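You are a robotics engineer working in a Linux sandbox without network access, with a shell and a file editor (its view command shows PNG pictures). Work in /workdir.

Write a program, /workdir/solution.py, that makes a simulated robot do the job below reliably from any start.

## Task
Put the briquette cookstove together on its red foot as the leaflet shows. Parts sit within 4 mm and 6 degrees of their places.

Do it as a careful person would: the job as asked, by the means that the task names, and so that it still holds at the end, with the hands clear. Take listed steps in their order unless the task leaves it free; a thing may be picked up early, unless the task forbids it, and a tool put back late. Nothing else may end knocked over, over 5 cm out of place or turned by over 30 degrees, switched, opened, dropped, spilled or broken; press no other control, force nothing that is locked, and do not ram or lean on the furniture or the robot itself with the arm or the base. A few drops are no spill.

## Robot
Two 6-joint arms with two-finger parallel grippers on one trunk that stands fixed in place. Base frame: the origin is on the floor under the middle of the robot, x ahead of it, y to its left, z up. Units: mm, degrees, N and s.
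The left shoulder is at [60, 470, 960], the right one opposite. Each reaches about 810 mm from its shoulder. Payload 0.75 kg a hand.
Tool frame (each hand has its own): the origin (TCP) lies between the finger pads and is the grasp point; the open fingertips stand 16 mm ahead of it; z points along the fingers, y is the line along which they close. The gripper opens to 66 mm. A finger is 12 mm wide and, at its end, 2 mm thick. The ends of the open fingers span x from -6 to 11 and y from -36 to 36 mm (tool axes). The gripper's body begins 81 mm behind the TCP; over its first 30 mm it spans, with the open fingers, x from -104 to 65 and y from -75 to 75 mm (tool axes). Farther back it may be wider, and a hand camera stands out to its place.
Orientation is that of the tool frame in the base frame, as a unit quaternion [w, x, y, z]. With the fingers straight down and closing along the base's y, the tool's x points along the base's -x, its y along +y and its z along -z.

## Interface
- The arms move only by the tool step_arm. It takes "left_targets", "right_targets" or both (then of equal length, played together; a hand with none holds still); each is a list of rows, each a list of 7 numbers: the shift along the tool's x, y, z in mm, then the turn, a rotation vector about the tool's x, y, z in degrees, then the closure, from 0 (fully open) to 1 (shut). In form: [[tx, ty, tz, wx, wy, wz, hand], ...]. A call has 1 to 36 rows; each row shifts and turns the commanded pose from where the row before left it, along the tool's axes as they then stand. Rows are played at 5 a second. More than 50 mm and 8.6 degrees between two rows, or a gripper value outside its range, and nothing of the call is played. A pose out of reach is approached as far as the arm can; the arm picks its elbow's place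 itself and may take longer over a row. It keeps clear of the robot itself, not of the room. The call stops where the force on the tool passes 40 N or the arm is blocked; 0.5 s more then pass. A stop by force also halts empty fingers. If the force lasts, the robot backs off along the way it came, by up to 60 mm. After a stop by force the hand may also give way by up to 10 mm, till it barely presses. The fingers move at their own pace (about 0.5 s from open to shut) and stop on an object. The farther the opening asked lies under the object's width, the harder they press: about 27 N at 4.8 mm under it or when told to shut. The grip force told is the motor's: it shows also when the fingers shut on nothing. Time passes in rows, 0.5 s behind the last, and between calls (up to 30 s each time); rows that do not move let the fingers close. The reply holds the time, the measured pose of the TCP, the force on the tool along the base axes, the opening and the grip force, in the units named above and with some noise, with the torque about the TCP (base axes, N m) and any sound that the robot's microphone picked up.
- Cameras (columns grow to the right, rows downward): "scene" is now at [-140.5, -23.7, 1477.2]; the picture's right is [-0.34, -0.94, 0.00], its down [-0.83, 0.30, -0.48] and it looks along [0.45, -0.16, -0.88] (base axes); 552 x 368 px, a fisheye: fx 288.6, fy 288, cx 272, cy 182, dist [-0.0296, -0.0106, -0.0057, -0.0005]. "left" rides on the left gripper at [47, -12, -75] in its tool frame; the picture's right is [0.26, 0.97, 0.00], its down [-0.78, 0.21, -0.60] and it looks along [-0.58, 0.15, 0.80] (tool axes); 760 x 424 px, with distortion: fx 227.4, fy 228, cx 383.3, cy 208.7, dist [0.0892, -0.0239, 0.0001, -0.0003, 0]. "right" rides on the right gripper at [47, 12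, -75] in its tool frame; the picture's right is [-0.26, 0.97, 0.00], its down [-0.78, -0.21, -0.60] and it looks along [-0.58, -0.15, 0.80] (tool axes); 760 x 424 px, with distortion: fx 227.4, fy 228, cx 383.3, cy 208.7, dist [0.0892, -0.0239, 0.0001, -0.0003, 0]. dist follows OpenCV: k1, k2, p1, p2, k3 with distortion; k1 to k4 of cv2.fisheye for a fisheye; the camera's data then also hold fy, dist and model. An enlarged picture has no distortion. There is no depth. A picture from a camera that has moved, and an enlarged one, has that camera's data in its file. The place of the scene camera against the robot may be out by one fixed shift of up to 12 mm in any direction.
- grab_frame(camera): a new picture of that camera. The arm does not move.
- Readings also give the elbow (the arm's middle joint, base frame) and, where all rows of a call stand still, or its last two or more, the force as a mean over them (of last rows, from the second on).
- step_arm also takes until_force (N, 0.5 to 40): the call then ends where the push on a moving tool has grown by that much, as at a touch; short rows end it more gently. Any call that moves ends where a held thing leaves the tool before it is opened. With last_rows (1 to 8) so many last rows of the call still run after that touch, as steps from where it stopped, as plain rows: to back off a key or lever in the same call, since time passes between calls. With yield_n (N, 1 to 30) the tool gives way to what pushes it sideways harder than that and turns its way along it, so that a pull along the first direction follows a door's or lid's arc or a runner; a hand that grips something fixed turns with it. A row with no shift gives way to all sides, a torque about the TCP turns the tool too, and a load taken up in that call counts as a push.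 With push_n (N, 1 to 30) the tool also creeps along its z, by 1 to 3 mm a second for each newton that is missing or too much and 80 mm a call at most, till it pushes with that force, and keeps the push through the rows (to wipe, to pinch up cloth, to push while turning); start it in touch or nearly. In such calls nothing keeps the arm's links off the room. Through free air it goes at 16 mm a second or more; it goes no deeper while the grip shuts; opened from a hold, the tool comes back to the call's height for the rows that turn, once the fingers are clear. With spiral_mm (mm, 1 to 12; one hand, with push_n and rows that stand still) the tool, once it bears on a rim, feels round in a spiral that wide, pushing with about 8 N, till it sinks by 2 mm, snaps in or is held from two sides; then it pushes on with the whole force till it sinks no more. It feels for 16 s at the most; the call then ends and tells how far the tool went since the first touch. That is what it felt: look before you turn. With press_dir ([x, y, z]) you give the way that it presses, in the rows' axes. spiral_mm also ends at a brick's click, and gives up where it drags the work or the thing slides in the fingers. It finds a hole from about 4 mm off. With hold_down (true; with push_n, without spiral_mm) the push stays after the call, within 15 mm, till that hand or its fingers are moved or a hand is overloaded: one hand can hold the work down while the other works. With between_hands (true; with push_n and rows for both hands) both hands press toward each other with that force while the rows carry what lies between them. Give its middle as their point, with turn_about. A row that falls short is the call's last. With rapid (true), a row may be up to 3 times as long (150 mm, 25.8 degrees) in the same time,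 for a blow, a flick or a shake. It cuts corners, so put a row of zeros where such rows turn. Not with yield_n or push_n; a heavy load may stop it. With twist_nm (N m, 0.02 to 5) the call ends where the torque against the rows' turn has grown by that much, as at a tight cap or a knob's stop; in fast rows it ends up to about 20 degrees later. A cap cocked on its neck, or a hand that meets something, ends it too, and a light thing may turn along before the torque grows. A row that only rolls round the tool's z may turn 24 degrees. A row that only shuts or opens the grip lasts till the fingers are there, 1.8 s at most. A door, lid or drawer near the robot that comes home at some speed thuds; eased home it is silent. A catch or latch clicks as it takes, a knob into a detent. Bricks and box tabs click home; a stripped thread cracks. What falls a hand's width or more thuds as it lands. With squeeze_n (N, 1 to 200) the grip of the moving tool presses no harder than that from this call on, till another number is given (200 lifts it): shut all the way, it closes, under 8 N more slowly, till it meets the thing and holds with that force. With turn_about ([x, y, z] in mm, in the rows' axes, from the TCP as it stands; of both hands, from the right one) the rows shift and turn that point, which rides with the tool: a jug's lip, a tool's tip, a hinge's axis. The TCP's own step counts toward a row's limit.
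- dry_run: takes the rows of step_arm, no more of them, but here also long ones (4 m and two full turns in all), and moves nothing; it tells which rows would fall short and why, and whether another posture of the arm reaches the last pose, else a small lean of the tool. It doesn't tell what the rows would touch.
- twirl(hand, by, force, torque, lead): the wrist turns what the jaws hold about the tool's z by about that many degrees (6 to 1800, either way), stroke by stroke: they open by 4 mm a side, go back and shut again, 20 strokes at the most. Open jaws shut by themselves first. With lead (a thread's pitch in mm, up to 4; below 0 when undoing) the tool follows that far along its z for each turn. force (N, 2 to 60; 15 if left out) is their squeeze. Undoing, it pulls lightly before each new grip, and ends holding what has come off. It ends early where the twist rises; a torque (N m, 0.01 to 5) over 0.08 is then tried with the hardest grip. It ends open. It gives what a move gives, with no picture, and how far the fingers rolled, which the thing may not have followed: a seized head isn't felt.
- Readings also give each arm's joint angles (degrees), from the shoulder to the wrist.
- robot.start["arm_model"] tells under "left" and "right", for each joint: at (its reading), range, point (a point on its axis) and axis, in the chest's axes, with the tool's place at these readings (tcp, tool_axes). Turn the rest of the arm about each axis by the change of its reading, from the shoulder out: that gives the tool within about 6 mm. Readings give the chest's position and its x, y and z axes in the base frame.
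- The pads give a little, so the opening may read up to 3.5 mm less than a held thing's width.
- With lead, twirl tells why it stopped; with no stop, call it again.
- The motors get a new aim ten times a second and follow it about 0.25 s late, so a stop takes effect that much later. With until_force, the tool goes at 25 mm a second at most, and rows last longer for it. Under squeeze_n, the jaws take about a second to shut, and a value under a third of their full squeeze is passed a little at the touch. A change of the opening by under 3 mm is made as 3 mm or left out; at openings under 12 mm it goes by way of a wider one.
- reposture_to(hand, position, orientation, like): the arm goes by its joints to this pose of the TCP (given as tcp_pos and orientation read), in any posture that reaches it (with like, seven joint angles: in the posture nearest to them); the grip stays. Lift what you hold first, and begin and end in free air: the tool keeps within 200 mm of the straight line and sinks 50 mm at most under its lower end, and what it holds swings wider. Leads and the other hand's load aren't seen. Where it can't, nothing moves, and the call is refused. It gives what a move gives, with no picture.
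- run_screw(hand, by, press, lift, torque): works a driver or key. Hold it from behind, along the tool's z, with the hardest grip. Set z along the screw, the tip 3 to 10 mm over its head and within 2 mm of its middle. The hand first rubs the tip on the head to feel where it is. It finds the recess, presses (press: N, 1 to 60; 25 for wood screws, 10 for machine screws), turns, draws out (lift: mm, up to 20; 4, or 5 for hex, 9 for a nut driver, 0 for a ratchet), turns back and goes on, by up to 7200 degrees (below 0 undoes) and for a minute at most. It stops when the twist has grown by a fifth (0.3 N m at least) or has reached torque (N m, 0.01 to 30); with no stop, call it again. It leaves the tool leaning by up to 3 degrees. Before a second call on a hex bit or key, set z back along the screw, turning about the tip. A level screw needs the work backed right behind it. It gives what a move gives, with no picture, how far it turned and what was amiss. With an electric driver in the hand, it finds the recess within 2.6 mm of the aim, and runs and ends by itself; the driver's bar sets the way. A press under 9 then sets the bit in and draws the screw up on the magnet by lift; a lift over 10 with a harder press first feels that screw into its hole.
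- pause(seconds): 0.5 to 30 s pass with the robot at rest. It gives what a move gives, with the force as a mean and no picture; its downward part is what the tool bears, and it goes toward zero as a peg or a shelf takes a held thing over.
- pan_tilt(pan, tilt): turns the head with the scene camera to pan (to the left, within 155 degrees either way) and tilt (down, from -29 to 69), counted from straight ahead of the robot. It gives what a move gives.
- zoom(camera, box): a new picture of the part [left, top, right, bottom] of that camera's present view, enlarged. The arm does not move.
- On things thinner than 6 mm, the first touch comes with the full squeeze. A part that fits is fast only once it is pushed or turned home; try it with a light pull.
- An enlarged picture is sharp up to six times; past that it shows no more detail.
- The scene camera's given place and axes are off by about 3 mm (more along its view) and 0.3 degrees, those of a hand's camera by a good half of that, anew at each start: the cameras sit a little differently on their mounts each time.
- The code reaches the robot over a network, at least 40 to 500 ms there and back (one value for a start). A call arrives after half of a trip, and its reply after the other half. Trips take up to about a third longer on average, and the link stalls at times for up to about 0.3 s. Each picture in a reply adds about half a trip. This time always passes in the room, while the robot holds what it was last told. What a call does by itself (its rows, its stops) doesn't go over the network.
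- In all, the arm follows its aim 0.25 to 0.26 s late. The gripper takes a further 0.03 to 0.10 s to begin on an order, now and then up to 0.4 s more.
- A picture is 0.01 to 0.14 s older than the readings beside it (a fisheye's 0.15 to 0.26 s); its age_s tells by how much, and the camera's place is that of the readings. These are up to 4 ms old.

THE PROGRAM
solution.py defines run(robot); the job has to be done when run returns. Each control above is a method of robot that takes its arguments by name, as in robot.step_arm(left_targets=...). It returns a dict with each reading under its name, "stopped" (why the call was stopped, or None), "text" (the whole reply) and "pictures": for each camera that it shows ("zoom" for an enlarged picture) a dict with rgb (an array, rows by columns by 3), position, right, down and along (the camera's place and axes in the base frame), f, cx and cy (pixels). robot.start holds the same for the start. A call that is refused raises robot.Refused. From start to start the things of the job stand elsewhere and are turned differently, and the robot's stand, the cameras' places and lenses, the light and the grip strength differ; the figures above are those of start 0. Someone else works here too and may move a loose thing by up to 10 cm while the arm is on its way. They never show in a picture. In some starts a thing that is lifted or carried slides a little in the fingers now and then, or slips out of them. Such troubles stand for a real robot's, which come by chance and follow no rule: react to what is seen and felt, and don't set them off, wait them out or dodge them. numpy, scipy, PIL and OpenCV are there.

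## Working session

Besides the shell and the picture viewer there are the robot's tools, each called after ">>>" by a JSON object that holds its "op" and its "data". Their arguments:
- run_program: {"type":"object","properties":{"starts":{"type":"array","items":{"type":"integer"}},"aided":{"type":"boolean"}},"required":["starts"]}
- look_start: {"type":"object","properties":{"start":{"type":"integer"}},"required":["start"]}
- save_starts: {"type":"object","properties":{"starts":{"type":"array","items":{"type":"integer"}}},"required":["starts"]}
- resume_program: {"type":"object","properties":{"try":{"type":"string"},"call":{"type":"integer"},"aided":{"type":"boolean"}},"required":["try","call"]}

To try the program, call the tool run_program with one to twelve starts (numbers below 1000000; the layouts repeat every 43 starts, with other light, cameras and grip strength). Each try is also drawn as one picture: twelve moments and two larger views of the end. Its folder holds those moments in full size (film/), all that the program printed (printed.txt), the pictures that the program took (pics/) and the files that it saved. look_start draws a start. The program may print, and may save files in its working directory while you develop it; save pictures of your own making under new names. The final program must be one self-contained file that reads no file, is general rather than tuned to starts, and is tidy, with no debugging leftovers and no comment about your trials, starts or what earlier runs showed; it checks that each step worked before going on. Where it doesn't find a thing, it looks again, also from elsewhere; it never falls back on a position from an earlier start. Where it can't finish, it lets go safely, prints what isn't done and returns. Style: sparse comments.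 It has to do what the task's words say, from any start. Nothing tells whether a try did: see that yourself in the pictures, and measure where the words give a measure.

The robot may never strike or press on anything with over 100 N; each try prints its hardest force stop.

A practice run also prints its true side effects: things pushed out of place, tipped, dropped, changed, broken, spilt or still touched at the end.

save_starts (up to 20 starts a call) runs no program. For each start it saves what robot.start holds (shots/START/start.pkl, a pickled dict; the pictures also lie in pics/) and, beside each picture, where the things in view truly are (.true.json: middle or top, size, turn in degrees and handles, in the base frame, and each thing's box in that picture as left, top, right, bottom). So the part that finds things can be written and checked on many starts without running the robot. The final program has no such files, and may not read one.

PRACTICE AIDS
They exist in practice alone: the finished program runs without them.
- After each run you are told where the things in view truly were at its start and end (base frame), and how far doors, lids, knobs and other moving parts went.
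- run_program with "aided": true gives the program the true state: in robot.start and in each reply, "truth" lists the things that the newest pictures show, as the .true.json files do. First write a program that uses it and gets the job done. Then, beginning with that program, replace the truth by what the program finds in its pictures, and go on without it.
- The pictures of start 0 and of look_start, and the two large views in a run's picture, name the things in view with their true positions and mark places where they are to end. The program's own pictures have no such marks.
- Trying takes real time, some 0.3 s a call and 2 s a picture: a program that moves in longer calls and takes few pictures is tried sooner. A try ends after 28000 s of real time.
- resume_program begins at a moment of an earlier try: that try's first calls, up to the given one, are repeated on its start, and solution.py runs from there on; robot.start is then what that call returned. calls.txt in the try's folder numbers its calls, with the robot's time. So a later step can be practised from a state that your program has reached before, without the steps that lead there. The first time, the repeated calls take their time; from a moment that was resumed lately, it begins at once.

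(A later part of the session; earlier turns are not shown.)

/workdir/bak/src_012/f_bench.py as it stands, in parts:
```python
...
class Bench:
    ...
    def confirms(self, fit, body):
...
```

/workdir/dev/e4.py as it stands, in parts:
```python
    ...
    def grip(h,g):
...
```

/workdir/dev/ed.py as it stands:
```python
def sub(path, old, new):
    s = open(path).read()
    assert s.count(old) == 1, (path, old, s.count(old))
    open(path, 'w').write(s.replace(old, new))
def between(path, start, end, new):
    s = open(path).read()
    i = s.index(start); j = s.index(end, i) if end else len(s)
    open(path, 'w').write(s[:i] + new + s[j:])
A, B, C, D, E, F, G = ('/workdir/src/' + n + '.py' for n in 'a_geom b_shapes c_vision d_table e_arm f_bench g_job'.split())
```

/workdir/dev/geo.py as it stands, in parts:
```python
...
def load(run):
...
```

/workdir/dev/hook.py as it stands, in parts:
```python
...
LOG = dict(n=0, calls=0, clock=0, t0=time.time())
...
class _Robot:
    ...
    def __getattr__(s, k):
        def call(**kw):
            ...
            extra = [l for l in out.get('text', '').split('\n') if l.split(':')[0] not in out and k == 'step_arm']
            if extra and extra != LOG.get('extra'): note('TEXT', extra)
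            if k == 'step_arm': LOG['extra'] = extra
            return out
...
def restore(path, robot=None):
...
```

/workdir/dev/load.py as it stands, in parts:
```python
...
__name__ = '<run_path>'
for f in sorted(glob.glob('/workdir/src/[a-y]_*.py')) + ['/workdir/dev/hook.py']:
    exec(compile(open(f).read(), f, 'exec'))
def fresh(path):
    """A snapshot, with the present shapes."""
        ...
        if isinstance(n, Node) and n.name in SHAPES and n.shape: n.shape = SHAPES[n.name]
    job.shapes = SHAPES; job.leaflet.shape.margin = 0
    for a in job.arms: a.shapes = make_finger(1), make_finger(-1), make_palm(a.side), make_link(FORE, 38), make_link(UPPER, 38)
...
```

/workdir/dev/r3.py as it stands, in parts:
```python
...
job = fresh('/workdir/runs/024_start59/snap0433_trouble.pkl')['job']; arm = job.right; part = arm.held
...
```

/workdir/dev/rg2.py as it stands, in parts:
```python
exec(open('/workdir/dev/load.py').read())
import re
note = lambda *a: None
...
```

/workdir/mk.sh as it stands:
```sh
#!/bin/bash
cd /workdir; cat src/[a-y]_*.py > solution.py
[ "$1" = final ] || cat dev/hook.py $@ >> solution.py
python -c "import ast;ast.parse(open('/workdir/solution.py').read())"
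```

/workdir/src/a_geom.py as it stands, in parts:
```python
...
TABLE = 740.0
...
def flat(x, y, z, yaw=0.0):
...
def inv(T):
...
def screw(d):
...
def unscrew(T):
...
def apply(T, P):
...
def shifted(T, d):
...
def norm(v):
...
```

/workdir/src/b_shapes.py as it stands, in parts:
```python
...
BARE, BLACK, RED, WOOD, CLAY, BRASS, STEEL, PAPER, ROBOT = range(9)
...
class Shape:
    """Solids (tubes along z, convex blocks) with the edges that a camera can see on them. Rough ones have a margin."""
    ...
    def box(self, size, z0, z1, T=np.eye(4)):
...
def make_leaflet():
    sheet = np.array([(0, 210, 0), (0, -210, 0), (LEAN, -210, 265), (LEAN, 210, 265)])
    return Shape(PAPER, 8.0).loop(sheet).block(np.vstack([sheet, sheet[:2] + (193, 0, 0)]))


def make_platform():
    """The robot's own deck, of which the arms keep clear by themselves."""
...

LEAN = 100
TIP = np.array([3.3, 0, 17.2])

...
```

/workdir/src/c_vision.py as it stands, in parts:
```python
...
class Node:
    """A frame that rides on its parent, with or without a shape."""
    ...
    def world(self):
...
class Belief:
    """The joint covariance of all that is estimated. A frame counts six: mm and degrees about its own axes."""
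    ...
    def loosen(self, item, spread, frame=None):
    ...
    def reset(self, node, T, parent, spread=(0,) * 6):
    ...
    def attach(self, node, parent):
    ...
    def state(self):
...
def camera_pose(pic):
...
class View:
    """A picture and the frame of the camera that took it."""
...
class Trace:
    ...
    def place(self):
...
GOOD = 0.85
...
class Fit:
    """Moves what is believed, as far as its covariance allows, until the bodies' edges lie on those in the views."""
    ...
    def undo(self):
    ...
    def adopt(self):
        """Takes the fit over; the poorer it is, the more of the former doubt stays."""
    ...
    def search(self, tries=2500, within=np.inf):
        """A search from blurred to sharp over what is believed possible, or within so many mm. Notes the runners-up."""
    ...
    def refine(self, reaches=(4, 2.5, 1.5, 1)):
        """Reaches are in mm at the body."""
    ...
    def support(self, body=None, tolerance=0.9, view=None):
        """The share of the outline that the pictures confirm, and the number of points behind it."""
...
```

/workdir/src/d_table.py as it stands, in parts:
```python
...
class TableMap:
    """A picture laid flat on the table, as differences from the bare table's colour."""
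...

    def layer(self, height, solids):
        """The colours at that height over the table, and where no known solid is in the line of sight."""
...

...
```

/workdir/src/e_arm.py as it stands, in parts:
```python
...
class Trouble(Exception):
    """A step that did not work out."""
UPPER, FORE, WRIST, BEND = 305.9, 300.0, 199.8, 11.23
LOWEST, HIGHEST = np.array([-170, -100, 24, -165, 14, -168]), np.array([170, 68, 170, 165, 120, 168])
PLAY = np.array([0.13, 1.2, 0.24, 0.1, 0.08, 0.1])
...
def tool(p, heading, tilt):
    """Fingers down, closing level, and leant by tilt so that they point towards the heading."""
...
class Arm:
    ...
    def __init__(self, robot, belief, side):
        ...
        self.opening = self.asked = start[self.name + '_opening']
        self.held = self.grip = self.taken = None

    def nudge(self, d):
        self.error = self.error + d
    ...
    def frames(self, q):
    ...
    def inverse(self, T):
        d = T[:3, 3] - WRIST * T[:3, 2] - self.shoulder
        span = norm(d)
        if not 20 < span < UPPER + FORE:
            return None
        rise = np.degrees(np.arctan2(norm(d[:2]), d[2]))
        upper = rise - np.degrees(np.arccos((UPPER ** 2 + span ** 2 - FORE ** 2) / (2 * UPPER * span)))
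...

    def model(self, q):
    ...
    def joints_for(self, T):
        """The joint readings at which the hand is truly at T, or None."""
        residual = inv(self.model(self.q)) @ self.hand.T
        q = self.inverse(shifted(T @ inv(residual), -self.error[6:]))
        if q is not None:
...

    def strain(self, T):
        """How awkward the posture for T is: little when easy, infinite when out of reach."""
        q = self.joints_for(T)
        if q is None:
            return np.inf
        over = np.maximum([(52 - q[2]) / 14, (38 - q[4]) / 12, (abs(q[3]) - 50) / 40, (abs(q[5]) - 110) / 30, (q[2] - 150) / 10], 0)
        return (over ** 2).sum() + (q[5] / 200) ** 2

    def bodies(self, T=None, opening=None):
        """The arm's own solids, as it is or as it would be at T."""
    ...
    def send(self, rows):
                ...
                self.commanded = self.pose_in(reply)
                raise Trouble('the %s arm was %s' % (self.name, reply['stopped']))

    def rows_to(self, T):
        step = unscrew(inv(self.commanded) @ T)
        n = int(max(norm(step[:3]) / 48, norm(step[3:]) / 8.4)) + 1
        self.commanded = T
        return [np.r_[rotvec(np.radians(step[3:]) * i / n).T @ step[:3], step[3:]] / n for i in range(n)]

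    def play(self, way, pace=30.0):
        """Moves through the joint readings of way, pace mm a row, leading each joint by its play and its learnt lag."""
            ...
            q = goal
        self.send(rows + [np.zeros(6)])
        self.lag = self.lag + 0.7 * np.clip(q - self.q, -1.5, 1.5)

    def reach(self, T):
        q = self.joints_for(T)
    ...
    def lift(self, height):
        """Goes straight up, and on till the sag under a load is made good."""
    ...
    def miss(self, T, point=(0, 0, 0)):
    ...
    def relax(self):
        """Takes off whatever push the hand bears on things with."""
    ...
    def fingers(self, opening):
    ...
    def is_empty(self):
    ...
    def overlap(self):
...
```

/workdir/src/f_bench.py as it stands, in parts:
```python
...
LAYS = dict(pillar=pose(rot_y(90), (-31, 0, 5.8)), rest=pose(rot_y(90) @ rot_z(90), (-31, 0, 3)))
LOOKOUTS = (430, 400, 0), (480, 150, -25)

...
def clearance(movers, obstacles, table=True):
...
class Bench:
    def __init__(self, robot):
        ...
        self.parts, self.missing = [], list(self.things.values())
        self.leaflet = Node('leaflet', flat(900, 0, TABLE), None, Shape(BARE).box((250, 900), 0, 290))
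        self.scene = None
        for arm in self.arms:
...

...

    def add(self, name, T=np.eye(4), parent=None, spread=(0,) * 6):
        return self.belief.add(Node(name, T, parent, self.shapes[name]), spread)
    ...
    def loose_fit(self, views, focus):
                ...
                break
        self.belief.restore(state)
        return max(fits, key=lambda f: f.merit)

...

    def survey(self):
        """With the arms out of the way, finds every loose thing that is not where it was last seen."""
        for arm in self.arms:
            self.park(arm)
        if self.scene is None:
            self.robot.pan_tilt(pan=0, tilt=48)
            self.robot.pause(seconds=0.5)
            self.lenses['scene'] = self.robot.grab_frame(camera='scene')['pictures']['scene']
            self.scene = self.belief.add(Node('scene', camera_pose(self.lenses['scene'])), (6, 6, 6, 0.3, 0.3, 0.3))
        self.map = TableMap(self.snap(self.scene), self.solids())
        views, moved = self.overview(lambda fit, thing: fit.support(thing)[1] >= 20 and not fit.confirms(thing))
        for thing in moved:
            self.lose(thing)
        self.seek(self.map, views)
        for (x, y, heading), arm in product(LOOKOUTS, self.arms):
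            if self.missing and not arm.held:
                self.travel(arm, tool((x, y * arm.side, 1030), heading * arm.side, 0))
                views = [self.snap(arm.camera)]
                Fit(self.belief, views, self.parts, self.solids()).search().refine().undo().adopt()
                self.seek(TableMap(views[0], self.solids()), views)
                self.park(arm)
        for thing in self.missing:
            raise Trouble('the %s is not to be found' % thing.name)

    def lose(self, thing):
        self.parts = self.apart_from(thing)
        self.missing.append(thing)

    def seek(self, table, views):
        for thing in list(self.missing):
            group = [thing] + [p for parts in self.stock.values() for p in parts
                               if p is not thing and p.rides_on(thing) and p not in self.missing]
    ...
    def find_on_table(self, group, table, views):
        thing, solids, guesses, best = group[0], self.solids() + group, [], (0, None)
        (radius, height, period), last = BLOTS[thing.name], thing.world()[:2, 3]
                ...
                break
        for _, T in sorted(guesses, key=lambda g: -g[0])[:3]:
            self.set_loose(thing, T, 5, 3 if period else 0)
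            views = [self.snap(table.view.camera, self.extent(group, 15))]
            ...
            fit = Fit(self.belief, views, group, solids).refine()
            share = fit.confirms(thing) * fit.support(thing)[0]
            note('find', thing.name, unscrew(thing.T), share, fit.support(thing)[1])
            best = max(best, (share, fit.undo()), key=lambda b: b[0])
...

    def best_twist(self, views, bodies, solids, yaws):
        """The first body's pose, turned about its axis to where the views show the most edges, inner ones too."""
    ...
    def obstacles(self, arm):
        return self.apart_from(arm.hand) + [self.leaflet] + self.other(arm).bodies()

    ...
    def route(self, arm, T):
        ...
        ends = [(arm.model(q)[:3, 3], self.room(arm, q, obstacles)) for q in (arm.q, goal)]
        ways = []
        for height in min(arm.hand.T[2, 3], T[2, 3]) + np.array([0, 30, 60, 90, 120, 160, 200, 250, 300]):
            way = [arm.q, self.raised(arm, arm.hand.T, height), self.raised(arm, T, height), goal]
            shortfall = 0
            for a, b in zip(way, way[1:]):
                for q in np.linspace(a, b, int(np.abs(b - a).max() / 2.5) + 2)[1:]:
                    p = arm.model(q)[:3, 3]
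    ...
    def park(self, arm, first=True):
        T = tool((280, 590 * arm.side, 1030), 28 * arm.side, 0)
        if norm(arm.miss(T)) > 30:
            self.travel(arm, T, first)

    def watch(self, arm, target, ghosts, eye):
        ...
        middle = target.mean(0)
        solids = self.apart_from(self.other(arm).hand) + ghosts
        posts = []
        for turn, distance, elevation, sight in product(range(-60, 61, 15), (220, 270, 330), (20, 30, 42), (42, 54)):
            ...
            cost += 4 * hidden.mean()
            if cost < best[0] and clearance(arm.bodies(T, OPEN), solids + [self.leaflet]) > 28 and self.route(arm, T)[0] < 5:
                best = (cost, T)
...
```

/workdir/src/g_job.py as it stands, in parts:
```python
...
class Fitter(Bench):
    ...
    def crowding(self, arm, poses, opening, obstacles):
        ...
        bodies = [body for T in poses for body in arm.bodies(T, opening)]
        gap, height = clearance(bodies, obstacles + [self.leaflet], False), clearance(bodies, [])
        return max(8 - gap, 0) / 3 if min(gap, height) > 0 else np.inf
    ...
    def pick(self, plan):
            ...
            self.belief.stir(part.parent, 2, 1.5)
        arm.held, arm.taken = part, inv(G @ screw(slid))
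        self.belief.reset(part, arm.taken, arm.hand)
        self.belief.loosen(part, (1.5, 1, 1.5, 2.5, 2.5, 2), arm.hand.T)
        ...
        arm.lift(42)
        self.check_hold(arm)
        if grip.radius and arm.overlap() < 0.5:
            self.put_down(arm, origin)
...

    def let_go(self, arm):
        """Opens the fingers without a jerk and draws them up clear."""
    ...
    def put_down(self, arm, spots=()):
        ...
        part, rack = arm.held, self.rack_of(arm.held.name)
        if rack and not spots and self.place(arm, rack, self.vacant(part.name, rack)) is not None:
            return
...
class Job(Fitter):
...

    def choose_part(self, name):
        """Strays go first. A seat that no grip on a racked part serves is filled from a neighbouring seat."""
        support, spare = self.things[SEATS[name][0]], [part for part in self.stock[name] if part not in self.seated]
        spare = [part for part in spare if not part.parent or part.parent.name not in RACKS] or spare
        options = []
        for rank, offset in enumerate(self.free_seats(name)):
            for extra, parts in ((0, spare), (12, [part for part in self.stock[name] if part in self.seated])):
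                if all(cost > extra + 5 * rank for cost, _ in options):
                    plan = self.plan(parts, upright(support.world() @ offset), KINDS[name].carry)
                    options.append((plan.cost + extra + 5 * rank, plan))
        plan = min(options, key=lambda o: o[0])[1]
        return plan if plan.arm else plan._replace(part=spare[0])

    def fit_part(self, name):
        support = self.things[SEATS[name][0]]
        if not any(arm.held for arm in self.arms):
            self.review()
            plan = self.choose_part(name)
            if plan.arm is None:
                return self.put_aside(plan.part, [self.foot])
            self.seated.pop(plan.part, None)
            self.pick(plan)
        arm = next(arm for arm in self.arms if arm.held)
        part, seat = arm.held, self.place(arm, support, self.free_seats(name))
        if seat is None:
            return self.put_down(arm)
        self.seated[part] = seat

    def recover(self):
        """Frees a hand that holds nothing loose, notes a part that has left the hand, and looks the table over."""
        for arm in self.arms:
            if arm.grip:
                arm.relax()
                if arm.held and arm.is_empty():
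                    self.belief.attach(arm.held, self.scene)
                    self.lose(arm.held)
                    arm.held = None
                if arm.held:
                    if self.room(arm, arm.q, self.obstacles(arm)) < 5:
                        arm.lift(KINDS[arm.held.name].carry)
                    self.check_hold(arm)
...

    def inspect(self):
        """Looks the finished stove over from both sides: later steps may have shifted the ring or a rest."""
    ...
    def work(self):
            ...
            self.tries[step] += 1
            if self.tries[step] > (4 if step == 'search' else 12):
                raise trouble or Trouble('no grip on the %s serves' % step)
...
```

```bash
cd /workdir && export OMP_NUM_THREADS=1 OPENBLAS_NUM_THREADS=1 && python - <<'E'
exec(open('/workdir/dev/ed.py').read())
sub(B, "(LEAN, -210, 265), (LEAN, 210, 265)", "(134, -210, 265), (134, 210, 265)")
sub(B, "LEAN = 100\n", "")
sub(D, '''    def layer(self, height, solids):''', '''    def find_leaflet(self):
        """It stands at the back of the table, and the arms have to keep off it."""
        belief, view = Belief(), View(self.view.pic, Node('scene', self.view.camera.world()))
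        leaflet = belief.add(Node('leaflet', flat(self.edge + 445, 0, TABLE), None, make_leaflet()), (30, 100, 0, 0, 0, 8))
        Fit(belief, [view], [leaflet], [leaflet]).search().refine((12, 6, 3))
        return Node('leaflet', leaflet.T, None, leaflet.shape)

    def layer(self, height, solids):''')
sub(E, '''        span = norm(d)
        if not 20 < span < UPPER + FORE:
            return None
''', '''        span = np.clip(norm(d), 20, UPPER + FORE - 0.01)
''')
between(E, "        q = self.inverse(shifted(T @ inv(residual), -self.error[6:]))", "    def strain", '''        q = self.inverse(shifted(T @ inv(residual), -self.error[6:])) - self.error[:6]
        return q if ((q > LOWEST) & (q < HIGHEST)).all() else None

''')
sub(E, '''        if q is None:
            raise Trouble('the %s arm is at full stretch' % self.name)
''', '')
sub(E, '''                raise Trouble('the %s arm was %s' % (self.name, reply['stopped']))
''', '''                raise Trouble('the %s arm was %s' % (self.name, reply['stopped']))
            if 'out of reach' in reply['text']:
                self.fall_short()

    def fall_short(self):
        """The robot has cut the command down to what the arm can do."""
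        self.commanded = self.frames(self.q + self.lag + PLAY * self.heading)[0]
        raise Trouble('the %s arm fell short' % self.name)
''')
sub(E, '''        self.send(rows + [np.zeros(6)])
''', '''        self.send(rows + [np.zeros(6)])
        if np.abs(q - self.q).max() > 8:
            self.fall_short()
''')
sub(E, "        self.held = self.grip = self.taken = None\n", "        self.held = self.grip = self.taken = None\n        self.setbacks = 0\n")
sub(F, "LOOKOUTS = (430, 400, 0), (480, 150, -25)", "LOOKOUTS = (400, 400, 0), (500, 330, -60)")
sub(F, '''        self.leaflet = Node('leaflet', flat(900, 0, TABLE), None, Shape(BARE).box((250, 900), 0, 290))
''', '''        self.fixtures = [Node('platform', shape=make_platform())]
''')
between(F, "    def survey(self):", "    def lose(self", '''    def survey(self):
        """With the empty hands out of the way, finds every loose thing that is not where it was last seen."""
        for arm in self.arms:
            self.park(arm)
        if self.scene is None:
            self.face_table()
        self.map = TableMap(self.snap(self.scene), self.solids())
        views, moved = self.overview(lambda fit, thing: fit.support(thing)[1] >= 20 and not fit.confirms(thing))
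        for thing in moved:
            self.lose(thing)
        self.seek(self.map, views)
        for (x, y, heading), arm in product(LOOKOUTS, self.arms):
            if self.missing and not self.holder():
                self.travel(arm, tool((x, y * arm.side, 1020), heading * arm.side, 0))
                views = [self.snap(arm.camera)]
                Fit(self.belief, views, self.parts, self.solids()).search().refine().undo().adopt()
                self.seek(TableMap(views[0], self.solids()), views)
                self.park(arm)

    def face_table(self):
        self.robot.pan_tilt(pan=0, tilt=48)
        self.robot.pause(seconds=0.5)
        pic = self.lenses['scene'] = self.robot.grab_frame(camera='scene')['pictures']['scene']
        self.scene = self.belief.add(Node('scene', camera_pose(pic)), (6, 6, 6, 0.3, 0.3, 0.3))
        self.fixtures.append(TableMap(View(pic, self.scene), self.solids()).find_leaflet())

''')
sub(F, '''    def add(self, name, T=np.eye(4), parent=None, spread=(0,) * 6):''', '''    def holder(self):
        return next((arm for arm in self.arms if arm.held), None)

    def add(self, name, T=np.eye(4), parent=None, spread=(0,) * 6):''')
sub(F, "        for thing in list(self.missing):\n", "        for thing in sorted(self.missing, key=lambda t: t.name in LAYS):\n")
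sub(F, "self.apart_from(arm.hand) + [self.leaflet] + self.other(arm).bodies()", "self.apart_from(arm.hand) + self.fixtures + self.other(arm).bodies()")
sub(F, "solids = self.apart_from(self.other(arm).hand) + ghosts\n", "solids = self.apart_from(self.other(arm).hand) + self.fixtures + ghosts\n")
sub(F, "solids + [self.leaflet]) > 28", "solids) > 28")
sub(F, "        if norm(arm.miss(T)) > 30:\n", "        if norm(arm.miss(T)) > 30 and not arm.held:\n")
sub(F, '''        ways = []
        for height in min(arm.hand.T[2, 3], T[2, 3]) + np.array([0, 30, 60, 90, 120, 160, 200, 250, 300]):
            way = [arm.q, self.raised(arm, arm.hand.T, height), self.raised(arm, T, height), goal]
            shortfall = 0
''', '''        lowest, ways = min(arm.hand.T[2, 3], T[2, 3]), []
        if norm(arm.miss(T)[:2]) > 120 and not arm.held:
            lowest = max(lowest, TABLE + 145)
        for height in lowest + np.array([0, 30, 60, 90, 120, 160, 200, 250, 300]):
            up, over = self.raised(arm, arm.hand.T, height), self.raised(arm, T, height)
            way, shortfall = [arm.q, up, self.raised(arm, arm.model((up + over) / 2), height), over, goal], 0
''')
sub(G, "obstacles + [self.leaflet], False)", "obstacles + self.fixtures, False)")
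sub(G, "        arm.held, arm.taken = part, inv(G @ screw(slid))\n", "        arm.held, arm.taken, arm.setbacks = part, inv(G @ screw(slid)), 0\n")
sub(G, "        if rack and not spots and", "        if rack in self.parts and not spots and")
E
grep -n "leaflet\|holder" src/f_bench.py src/g_job.py
```

```text
src/f_bench.py:6:BLOTS = dict(foot=(78, 12, 120), grate=(52, 10, 120), ring=(54, 14, 120), block=(42, 20, 180), holder=(42, 12, 180),
src/f_bench.py:8:# In the leaflet's order: what each part rests on, and how far from its axis and how high.
src/f_bench.py:12:RACKS = dict(block=('pillar', 6), holder=('rest', 10))
src/f_bench.py:62:    def holder(self):
src/f_bench.py:145:        state, holder, fits = self.belief.state(), next((arm for arm in self.arms if arm.held in focus), None), []
src/f_bench.py:148:        if holder and len(focus) > 1:
src/f_bench.py:150:                fit = self.fit([view], [body for body in focus if body is not holder.held], self.apart_from(holder.held))
src/f_bench.py:154:            if holder:
src/f_bench.py:155:                self.belief.reset(holder.held, holder.taken @ flat(0, 0, slide), holder.hand)
src/f_bench.py:156:                self.belief.loosen(holder.held, (4.5, 1, 4.5, 3, 10, 3), holder.hand.T)
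src/f_bench.py:158:            if fits[-1].merit > GOOD or not holder:
src/f_bench.py:217:            if self.missing and not self.holder():
src/f_bench.py:229:        self.fixtures.append(TableMap(View(pic, self.scene), self.solids()).find_leaflet())
src/g_job.py:428:    # ------------------------------------------------------------ the steps of the leaflet
src/g_job.py:433:        shoulder = self.serving('block' if name == 'pillar' else 'holder').shoulder
```

```bash
cd /workdir && export OMP_NUM_THREADS=1 OPENBLAS_NUM_THREADS=1 && python - <<'E'
exec(open('/workdir/dev/ed.py').read())
sub(F, "    def holder(self):", "    def carrier(self):")
sub(F, "not self.holder():", "not self.carrier():")
between(F, "        state, holder, fits =", "        self.belief.restore(state)\n        return max(fits", '''        state, carrier, fits = self.belief.state(), next((arm for arm in self.arms if arm.held in focus), None), []
        for arm in self.arms:
            self.belief.loosen(arm.hand, (3, 3, 3, 1, 1, 1))
        if carrier and len(focus) > 1:
            for view in views:
                fit = self.fit([view], [body for body in focus if body is not carrier.held], self.apart_from(carrier.held))
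                if not fit.missed:
                    fit.adopt()
        for slide in (0, -9, -18, 9):
            if carrier:
                self.belief.reset(carrier.held, carrier.taken @ flat(0, 0, slide), carrier.hand)
                self.belief.loosen(carrier.held, (4.5, 1, 4.5, 3, 10, 3), carrier.hand.T)
            fits.append(self.fit(views, focus))
            if fits[-1].merit > GOOD or not carrier:
                break
''')
between(F, "        lowest, ways = min(", "            for a, b in zip(way, way[1:]):\n                for q in", '''        far, ways = norm(arm.miss(T)[:2]) > 120, []
        lowest = max(min(arm.hand.T[2, 3], T[2, 3]), TABLE + 145 * (far and not arm.held))
        for height in lowest + np.array([0, 30, 60, 90, 120, 160, 200, 250, 300]):
            way, shortfall = [arm.q, self.raised(arm, arm.hand.T, height), self.raised(arm, T, height), goal], 0
            if far:
                way.insert(2, self.raised(arm, arm.model((way[1] + way[2]) / 2), height))
''')
sub(F, "thing, solids, guesses, best = group[0], self.solids() + group, [], (0, None)", "thing, solids, guesses = group[0], self.solids() + group, []")
sub(F, "        for _, T in sorted(guesses, key=lambda g: -g[0])[:3]:\n", "        best = (0.7 if thing.name in LAYS else 0.55, None)\n        for _, T in sorted(guesses, key=lambda g: -g[0])[:3]:\n")
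sub(F, "            share = fit.confirms(thing) * fit.support(thing)[0]\n            note('find'", "            share = fit.confirms(thing) * self.has_room(thing) * fit.support(thing)[0]\n            note('find'")
sub(F, "    def best_twist(self", '''    def has_room(self, thing):
        x, y, _ = apply(thing.T, thing.shape.centre)
        return x > self.map.edge - 10 and abs(y) < 720 and clearance([thing], self.parts + self.fixtures, False) > -12

    def best_twist(self''')
between(G, "    def choose_part(self", "    def inspect(self", '''    def choose_part(self, name):
        """Strays go first. A seat that no grip on a spare part serves is filled from a seat that can be filled again."""
        def plan_for(parts, offset):
            return self.plan(parts, upright(support.world() @ offset), KINDS[name].carry)

        def best_of(parts):
            options = []
            for rank, offset in enumerate(self.free_seats(name)):
                if all(plan.cost > 5 * rank for plan in options):
                    plan = plan_for(parts, offset)
                    options.append(plan._replace(cost=plan.cost + 5 * rank))
            return min(options, key=lambda plan: plan.cost)

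        support, spare = self.things[SEATS[name][0]], [part for part in self.stock[name] if part not in self.seated]
        spare = [part for part in spare if not part.parent or part.parent.name not in RACKS] or spare
        best = best_of(spare)
        if best.cost > 12:
            shift = best_of([part for part, seat in self.seated.items() if part.name == name and plan_for(spare, seat).arm])
            best = shift if shift.cost + 12 < best.cost else best
        return best if best.arm else best._replace(part=spare[0])

    def fit_part(self, name):
        support = self.things[SEATS[name][0]]
        if not self.carrier():
            self.review()
            plan = self.choose_part(name)
            if plan.arm is None:
                return self.put_aside(plan.part, [self.foot])
            self.seated.pop(plan.part, None)
            self.pick(plan)
        arm = self.carrier()
        part, seat = arm.held, self.place(arm, support, self.free_seats(name))
        if seat is None:
            return self.put_down(arm)
        self.seated[part] = seat

    def free_hand(self, arm):
        """Lets go of what was not lifted, notes a part that has left the fingers, and raises one that is still held."""
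        arm.relax()
        if arm.held and arm.is_empty():
            self.belief.attach(arm.held, self.scene)
            self.lose(arm.held)
            arm.held = None
        if not arm.held:
            self.let_go(arm)
        elif self.room(arm, arm.q, self.obstacles(arm)) < 5:
            arm.lift(KINDS[arm.held.name].carry)

    def recover(self):
        """Looks the table over anew. A held part is put down if the hold is poor, or if something has to be searched for."""
        for arm in self.arms:
            if arm.grip:
                self.free_hand(arm)
        self.survey()
        arm = self.carrier()
        if arm:
            arm.setbacks += 1
            if arm.setbacks > 2 or self.missing or not self.holds_well(arm):
                self.put_down(arm)
                self.survey()
        if self.missing:
            raise Trouble('the %s is not to be found' % self.missing[0].name)

''')
between(G, "        self.check_hold(arm)\n        if grip.radius and", "    def let_go(self", '''        if not self.holds_well(arm):
            self.put_down(arm, origin)
            raise Trouble('the %s slid in the fingers' % part.name)

    def holds_well(self, arm):
        """Looks how the part hangs in the fingers. One that is held by its wall needs half of the pads."""
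        if arm.is_empty():
            raise Trouble('the %s slipped out of the fingers' % arm.held.name)
        self.look([arm.camera], [arm.held], self.extent([arm.held], 25))
        note('held', unscrew(inv(arm.taken) @ arm.held.T), arm.opening)
        return not arm.grip.radius or arm.overlap() > 0.5

''')
sub(G, "(4 if step == 'search' else 12)", "(6 if step == 'search' else 16)")
sub('/workdir/dev/load.py', "job.leaflet.shape.margin = 0", "job.fixtures = getattr(job, 'fixtures', None) or [Node('platform', shape=make_platform()), job.map.find_leaflet()]")
sub('/workdir/dev/hook.py', "            if extra and extra != LOG.get('extra'): note('TEXT', extra)\n", "            if 'out of reach' in out.get('text', ''): note('TEXT', 'out of reach')\n            if extra and extra != LOG.get('extra'): note('TEXT', extra)\n")
E
python dev/r3.py 2>&1 | head -30; python dev/rg2.py
```

```text
0.11346205498361932 0.0
[ -2.4  49.8  70.3  52.8  32.1 -65.9] [ 55.5  25.3  81.  -35.3  44.   61.1] [ 701.  -403.   815.9] [440.8 -20.4 980.9] [ 279.4  587.5 1033.6]
0 [[ -2.4  49.8  70.3  52.8  32.1 -65.9]
 [ -2.4  36.6  54.8  31.4  55.  -38.5]
 [ 26.6  29.8  62.5   0.2  55.4   8.5]
 [ 55.5  23.7  76.8 -31.6  48.7  56. ]
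 [ 55.5  25.3  81.  -35.3  44.   61.1]] [array([ 701. , -402.8,  816.2]), array([ 701. , -402.8, 1016.2]), array([ 601.1, -184.9, 1016.1]), array([ 440.9,  -20.2, 1016.2]), array([440.9, -20.2, 981.2])]
815.8854970731321 (np.float64(-1.0542552792382551), 'jacket', 1, array([ 45. ,  29.8,  79.1, -19.3,  41.9,  38. ]), array([497.5, -69.1, 934.7])) 37.37316012536269
845.8854970731321 (np.float64(-1.233179844698796), 'jacket', 1, array([ 45. ,  29.2,  79. , -20.1,  42.3,  38.9]), array([498.6, -70.9, 940.9])) 37.37316012536269
875.8854970731321 (np.float64(-1.437374580828397), 'jacket', 1, array([ 45. ,  28.7,  78.9, -20.8,  42.8,  39.7]), array([499.8, -72.5, 947.1])) 37.37316012536269
905.8854970731321 (np.float64(0.9820344858424761), 'jacket', 1, array([ 45. ,  28.2,  78.6, -21.4,  43.3,  40.5]), array([501.1, -73.9, 953.3])) 37.37316012536269
935.8854970731321 (np.float64(6.106922675496321), 'jacket', 1, array([ 45. ,  27.9,  78.2, -22. ,  44. ,  41.2]), array([502.6, -75.1, 959.5])) 37.37316012536269
975.8854970731321 (np.float64(14.526237460300257), 'jacket', 1, array([ 45. ,  27.5,  77.4, -22.6,  44.9,  42.1]), array([504.8, -76.3, 967.7])) 37.37316012536269
1015.8854970731321 (np.float64(30.615124860988566), 'jacket', 2, array([ 55.5,  25.3,  81. , -35.3,  44. ,  61.1]), array([440.9, -20.2, 981.2])) 37.37316012536269
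1065.8854970731322 (np.float64(30.615124860988566), 'jacket', 2, array([ 55.5,  25.3,  81. , -35.3,  44. ,  61.1]), array([440.9, -20.2, 981.2])) 37.37316012536269
1115.8854970731322 (np.float64(30.615124860988566), 'jacket', 2, array([ 55.5,  25.3,  81. , -35.3,  44. ,  61.1]), array([440.9, -20.2, 981.2])) 37.37316012536269
022_start20 (np.float64(0.851063829787234), np.float64(126.89999999999999)) [552 552] 1728.8
022_start24 (np.float64(0.5946791862284819), np.float64(127.80000000000001)) [552 552] 1671.6
024_start59 (np.float64(0.7018867924528301), np.float64(132.5)) [552 552] 1858.5
022_start26 (np.float64(0.8297213622291022), np.float64(323.0)) [552 552] 2059.2
024_start52 (np.float64(0.8321678321678322), np.float64(286.0)) [552 552] 2059.2
023_start7 (np.float64(0.8575803981623278), np.float64(130.6)) [552 552] 1708.5
```

View /workdir/pics/a.png

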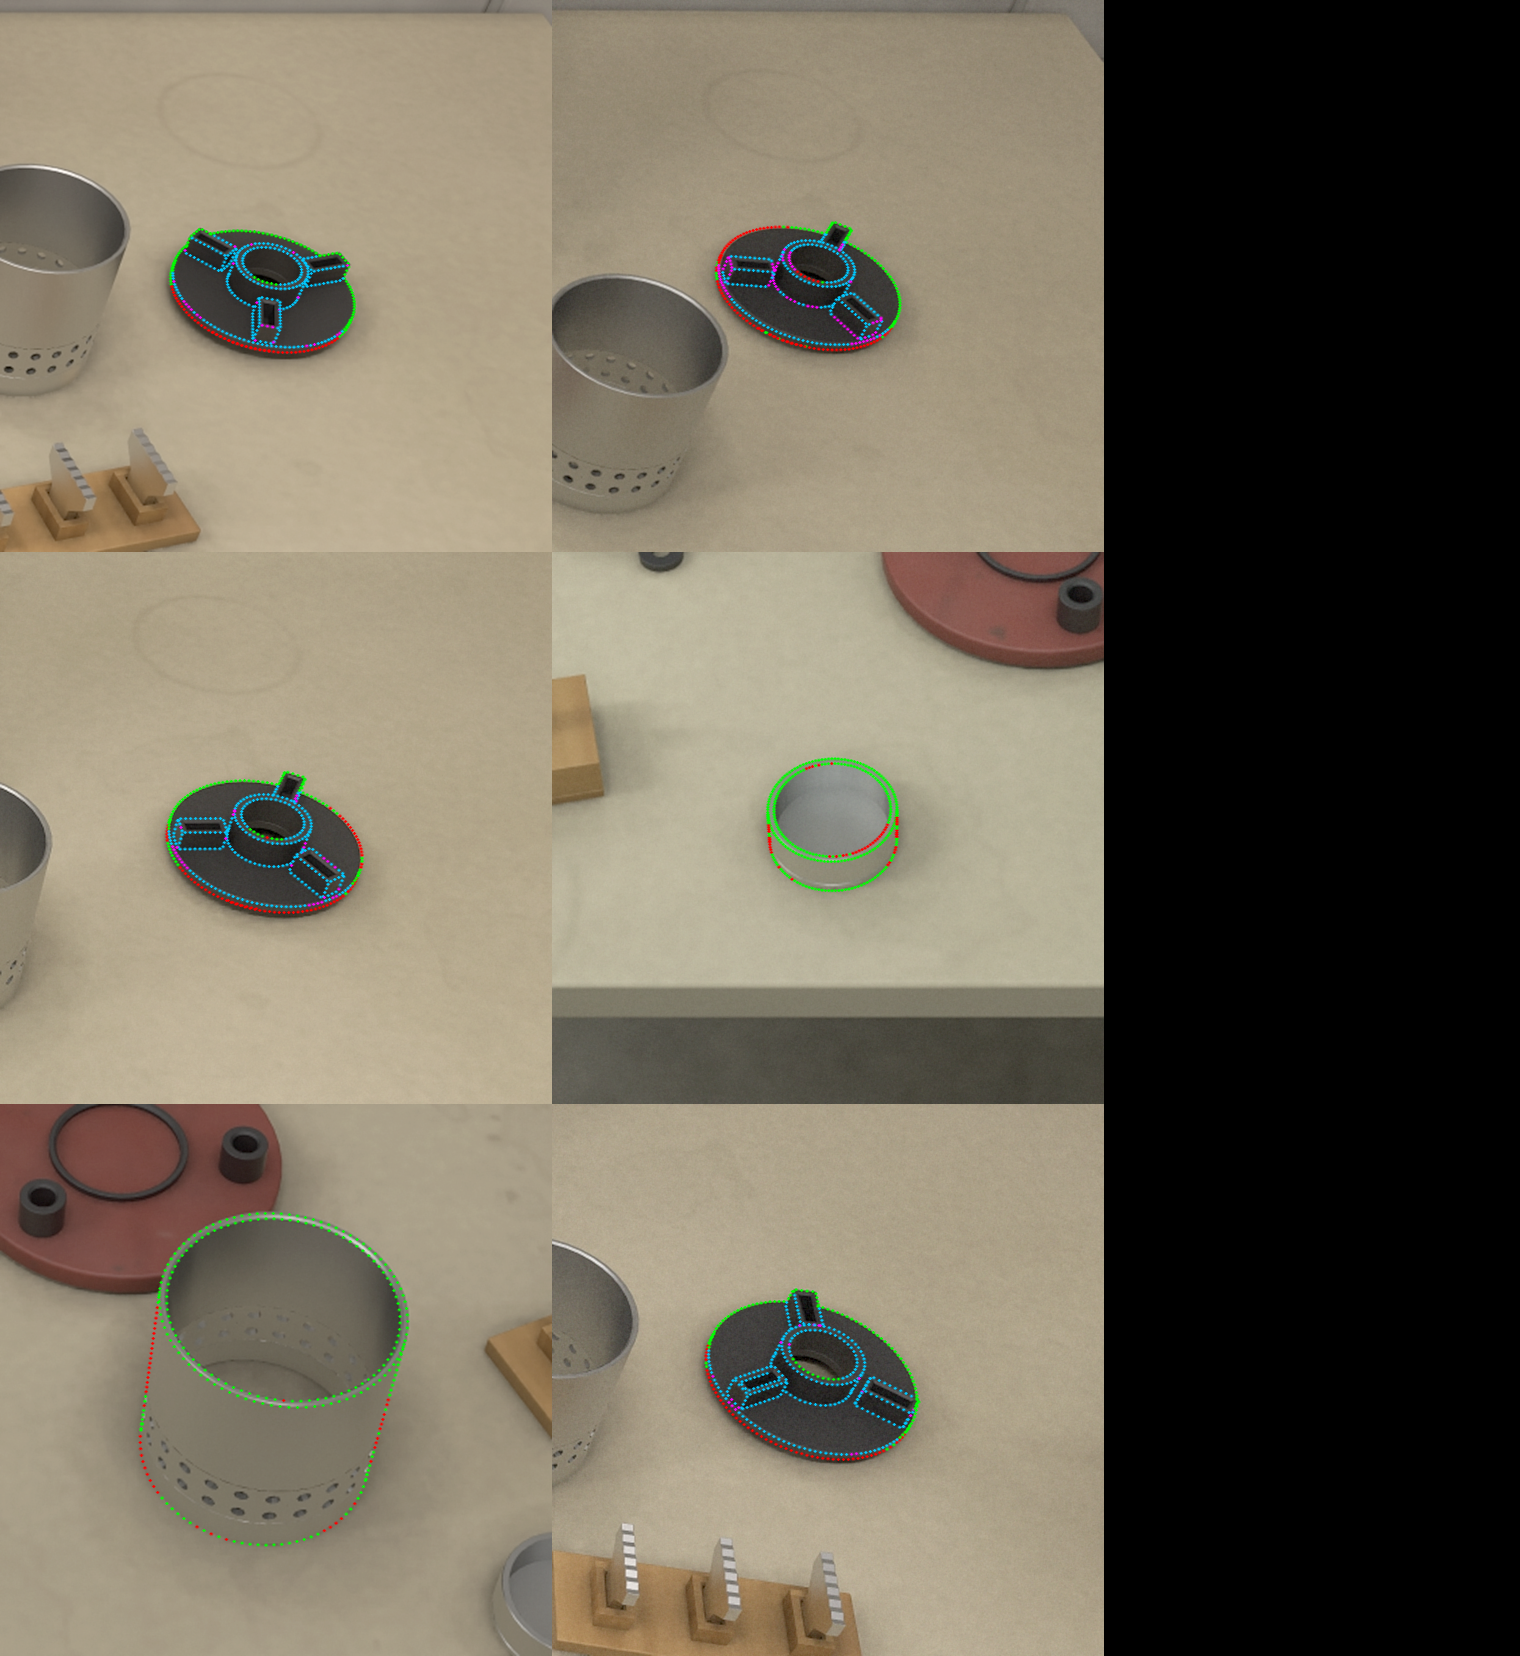

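```bash
cd /workdir && ./mk.sh && cp -r src bak/src_028 && export OMP_NUM_THREADS=1 && cat > dev/smoke.py <<'E'
exec(open('/workdir/dev/load.py').read())
note = print
job = fresh('/workdir/runs/024_start62/' + sorted(f for f in os.listdir('/workdir/runs/024_start62') if 'trouble' in f)[0])['job']
for arm in job.arms:
    for x, y, h in LOOKOUTS:
        T = tool((x, y * arm.side, 1020), h * arm.side, 0); print(arm.name, arm.joints_for(T), arm.strain(T), job.route(arm, T)[0])
print([(f.name, unscrew(f.T)) for f in job.fixtures], job.map.edge)
print([(p.name, job.has_room(p)) for p in job.loose()])
print(job.choose_part('pillar')[:3])
E
python dev/smoke.py
```

```text
left [-14.7  -2.5 101.    3.7  79.9 -10.8] 0.002916349591846152 0
left [-20.4  20.1  70.6   3.7  87.8  43.6] 0.04744801247091624 0
right [ 10.8  -1.5 100.3   1.   82.9  17.1] 0.007308918942862722 0
right [ 16.8  21.   69.5   1.   91.2 -36.9] 0.034016686582533734 0
[('platform', array([0., 0., 0., 0., 0., 0.])), ('leaflet', array([733.7,  68.2, 740. ,   0. ,   0. ,  -6. ]))] 268.0
[('foot', np.True_), ('grate', np.True_), ('ring', np.True_), ('block', np.True_), ('holder', np.True_), ('liner', np.True_), ('jacket', np.True_)]
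(np.float64(0.2681246436777368), <<run_path>.Arm object at 0x7f06b3acd090>, <<run_path>.Node object at 0x7f06b3accf50>)
```

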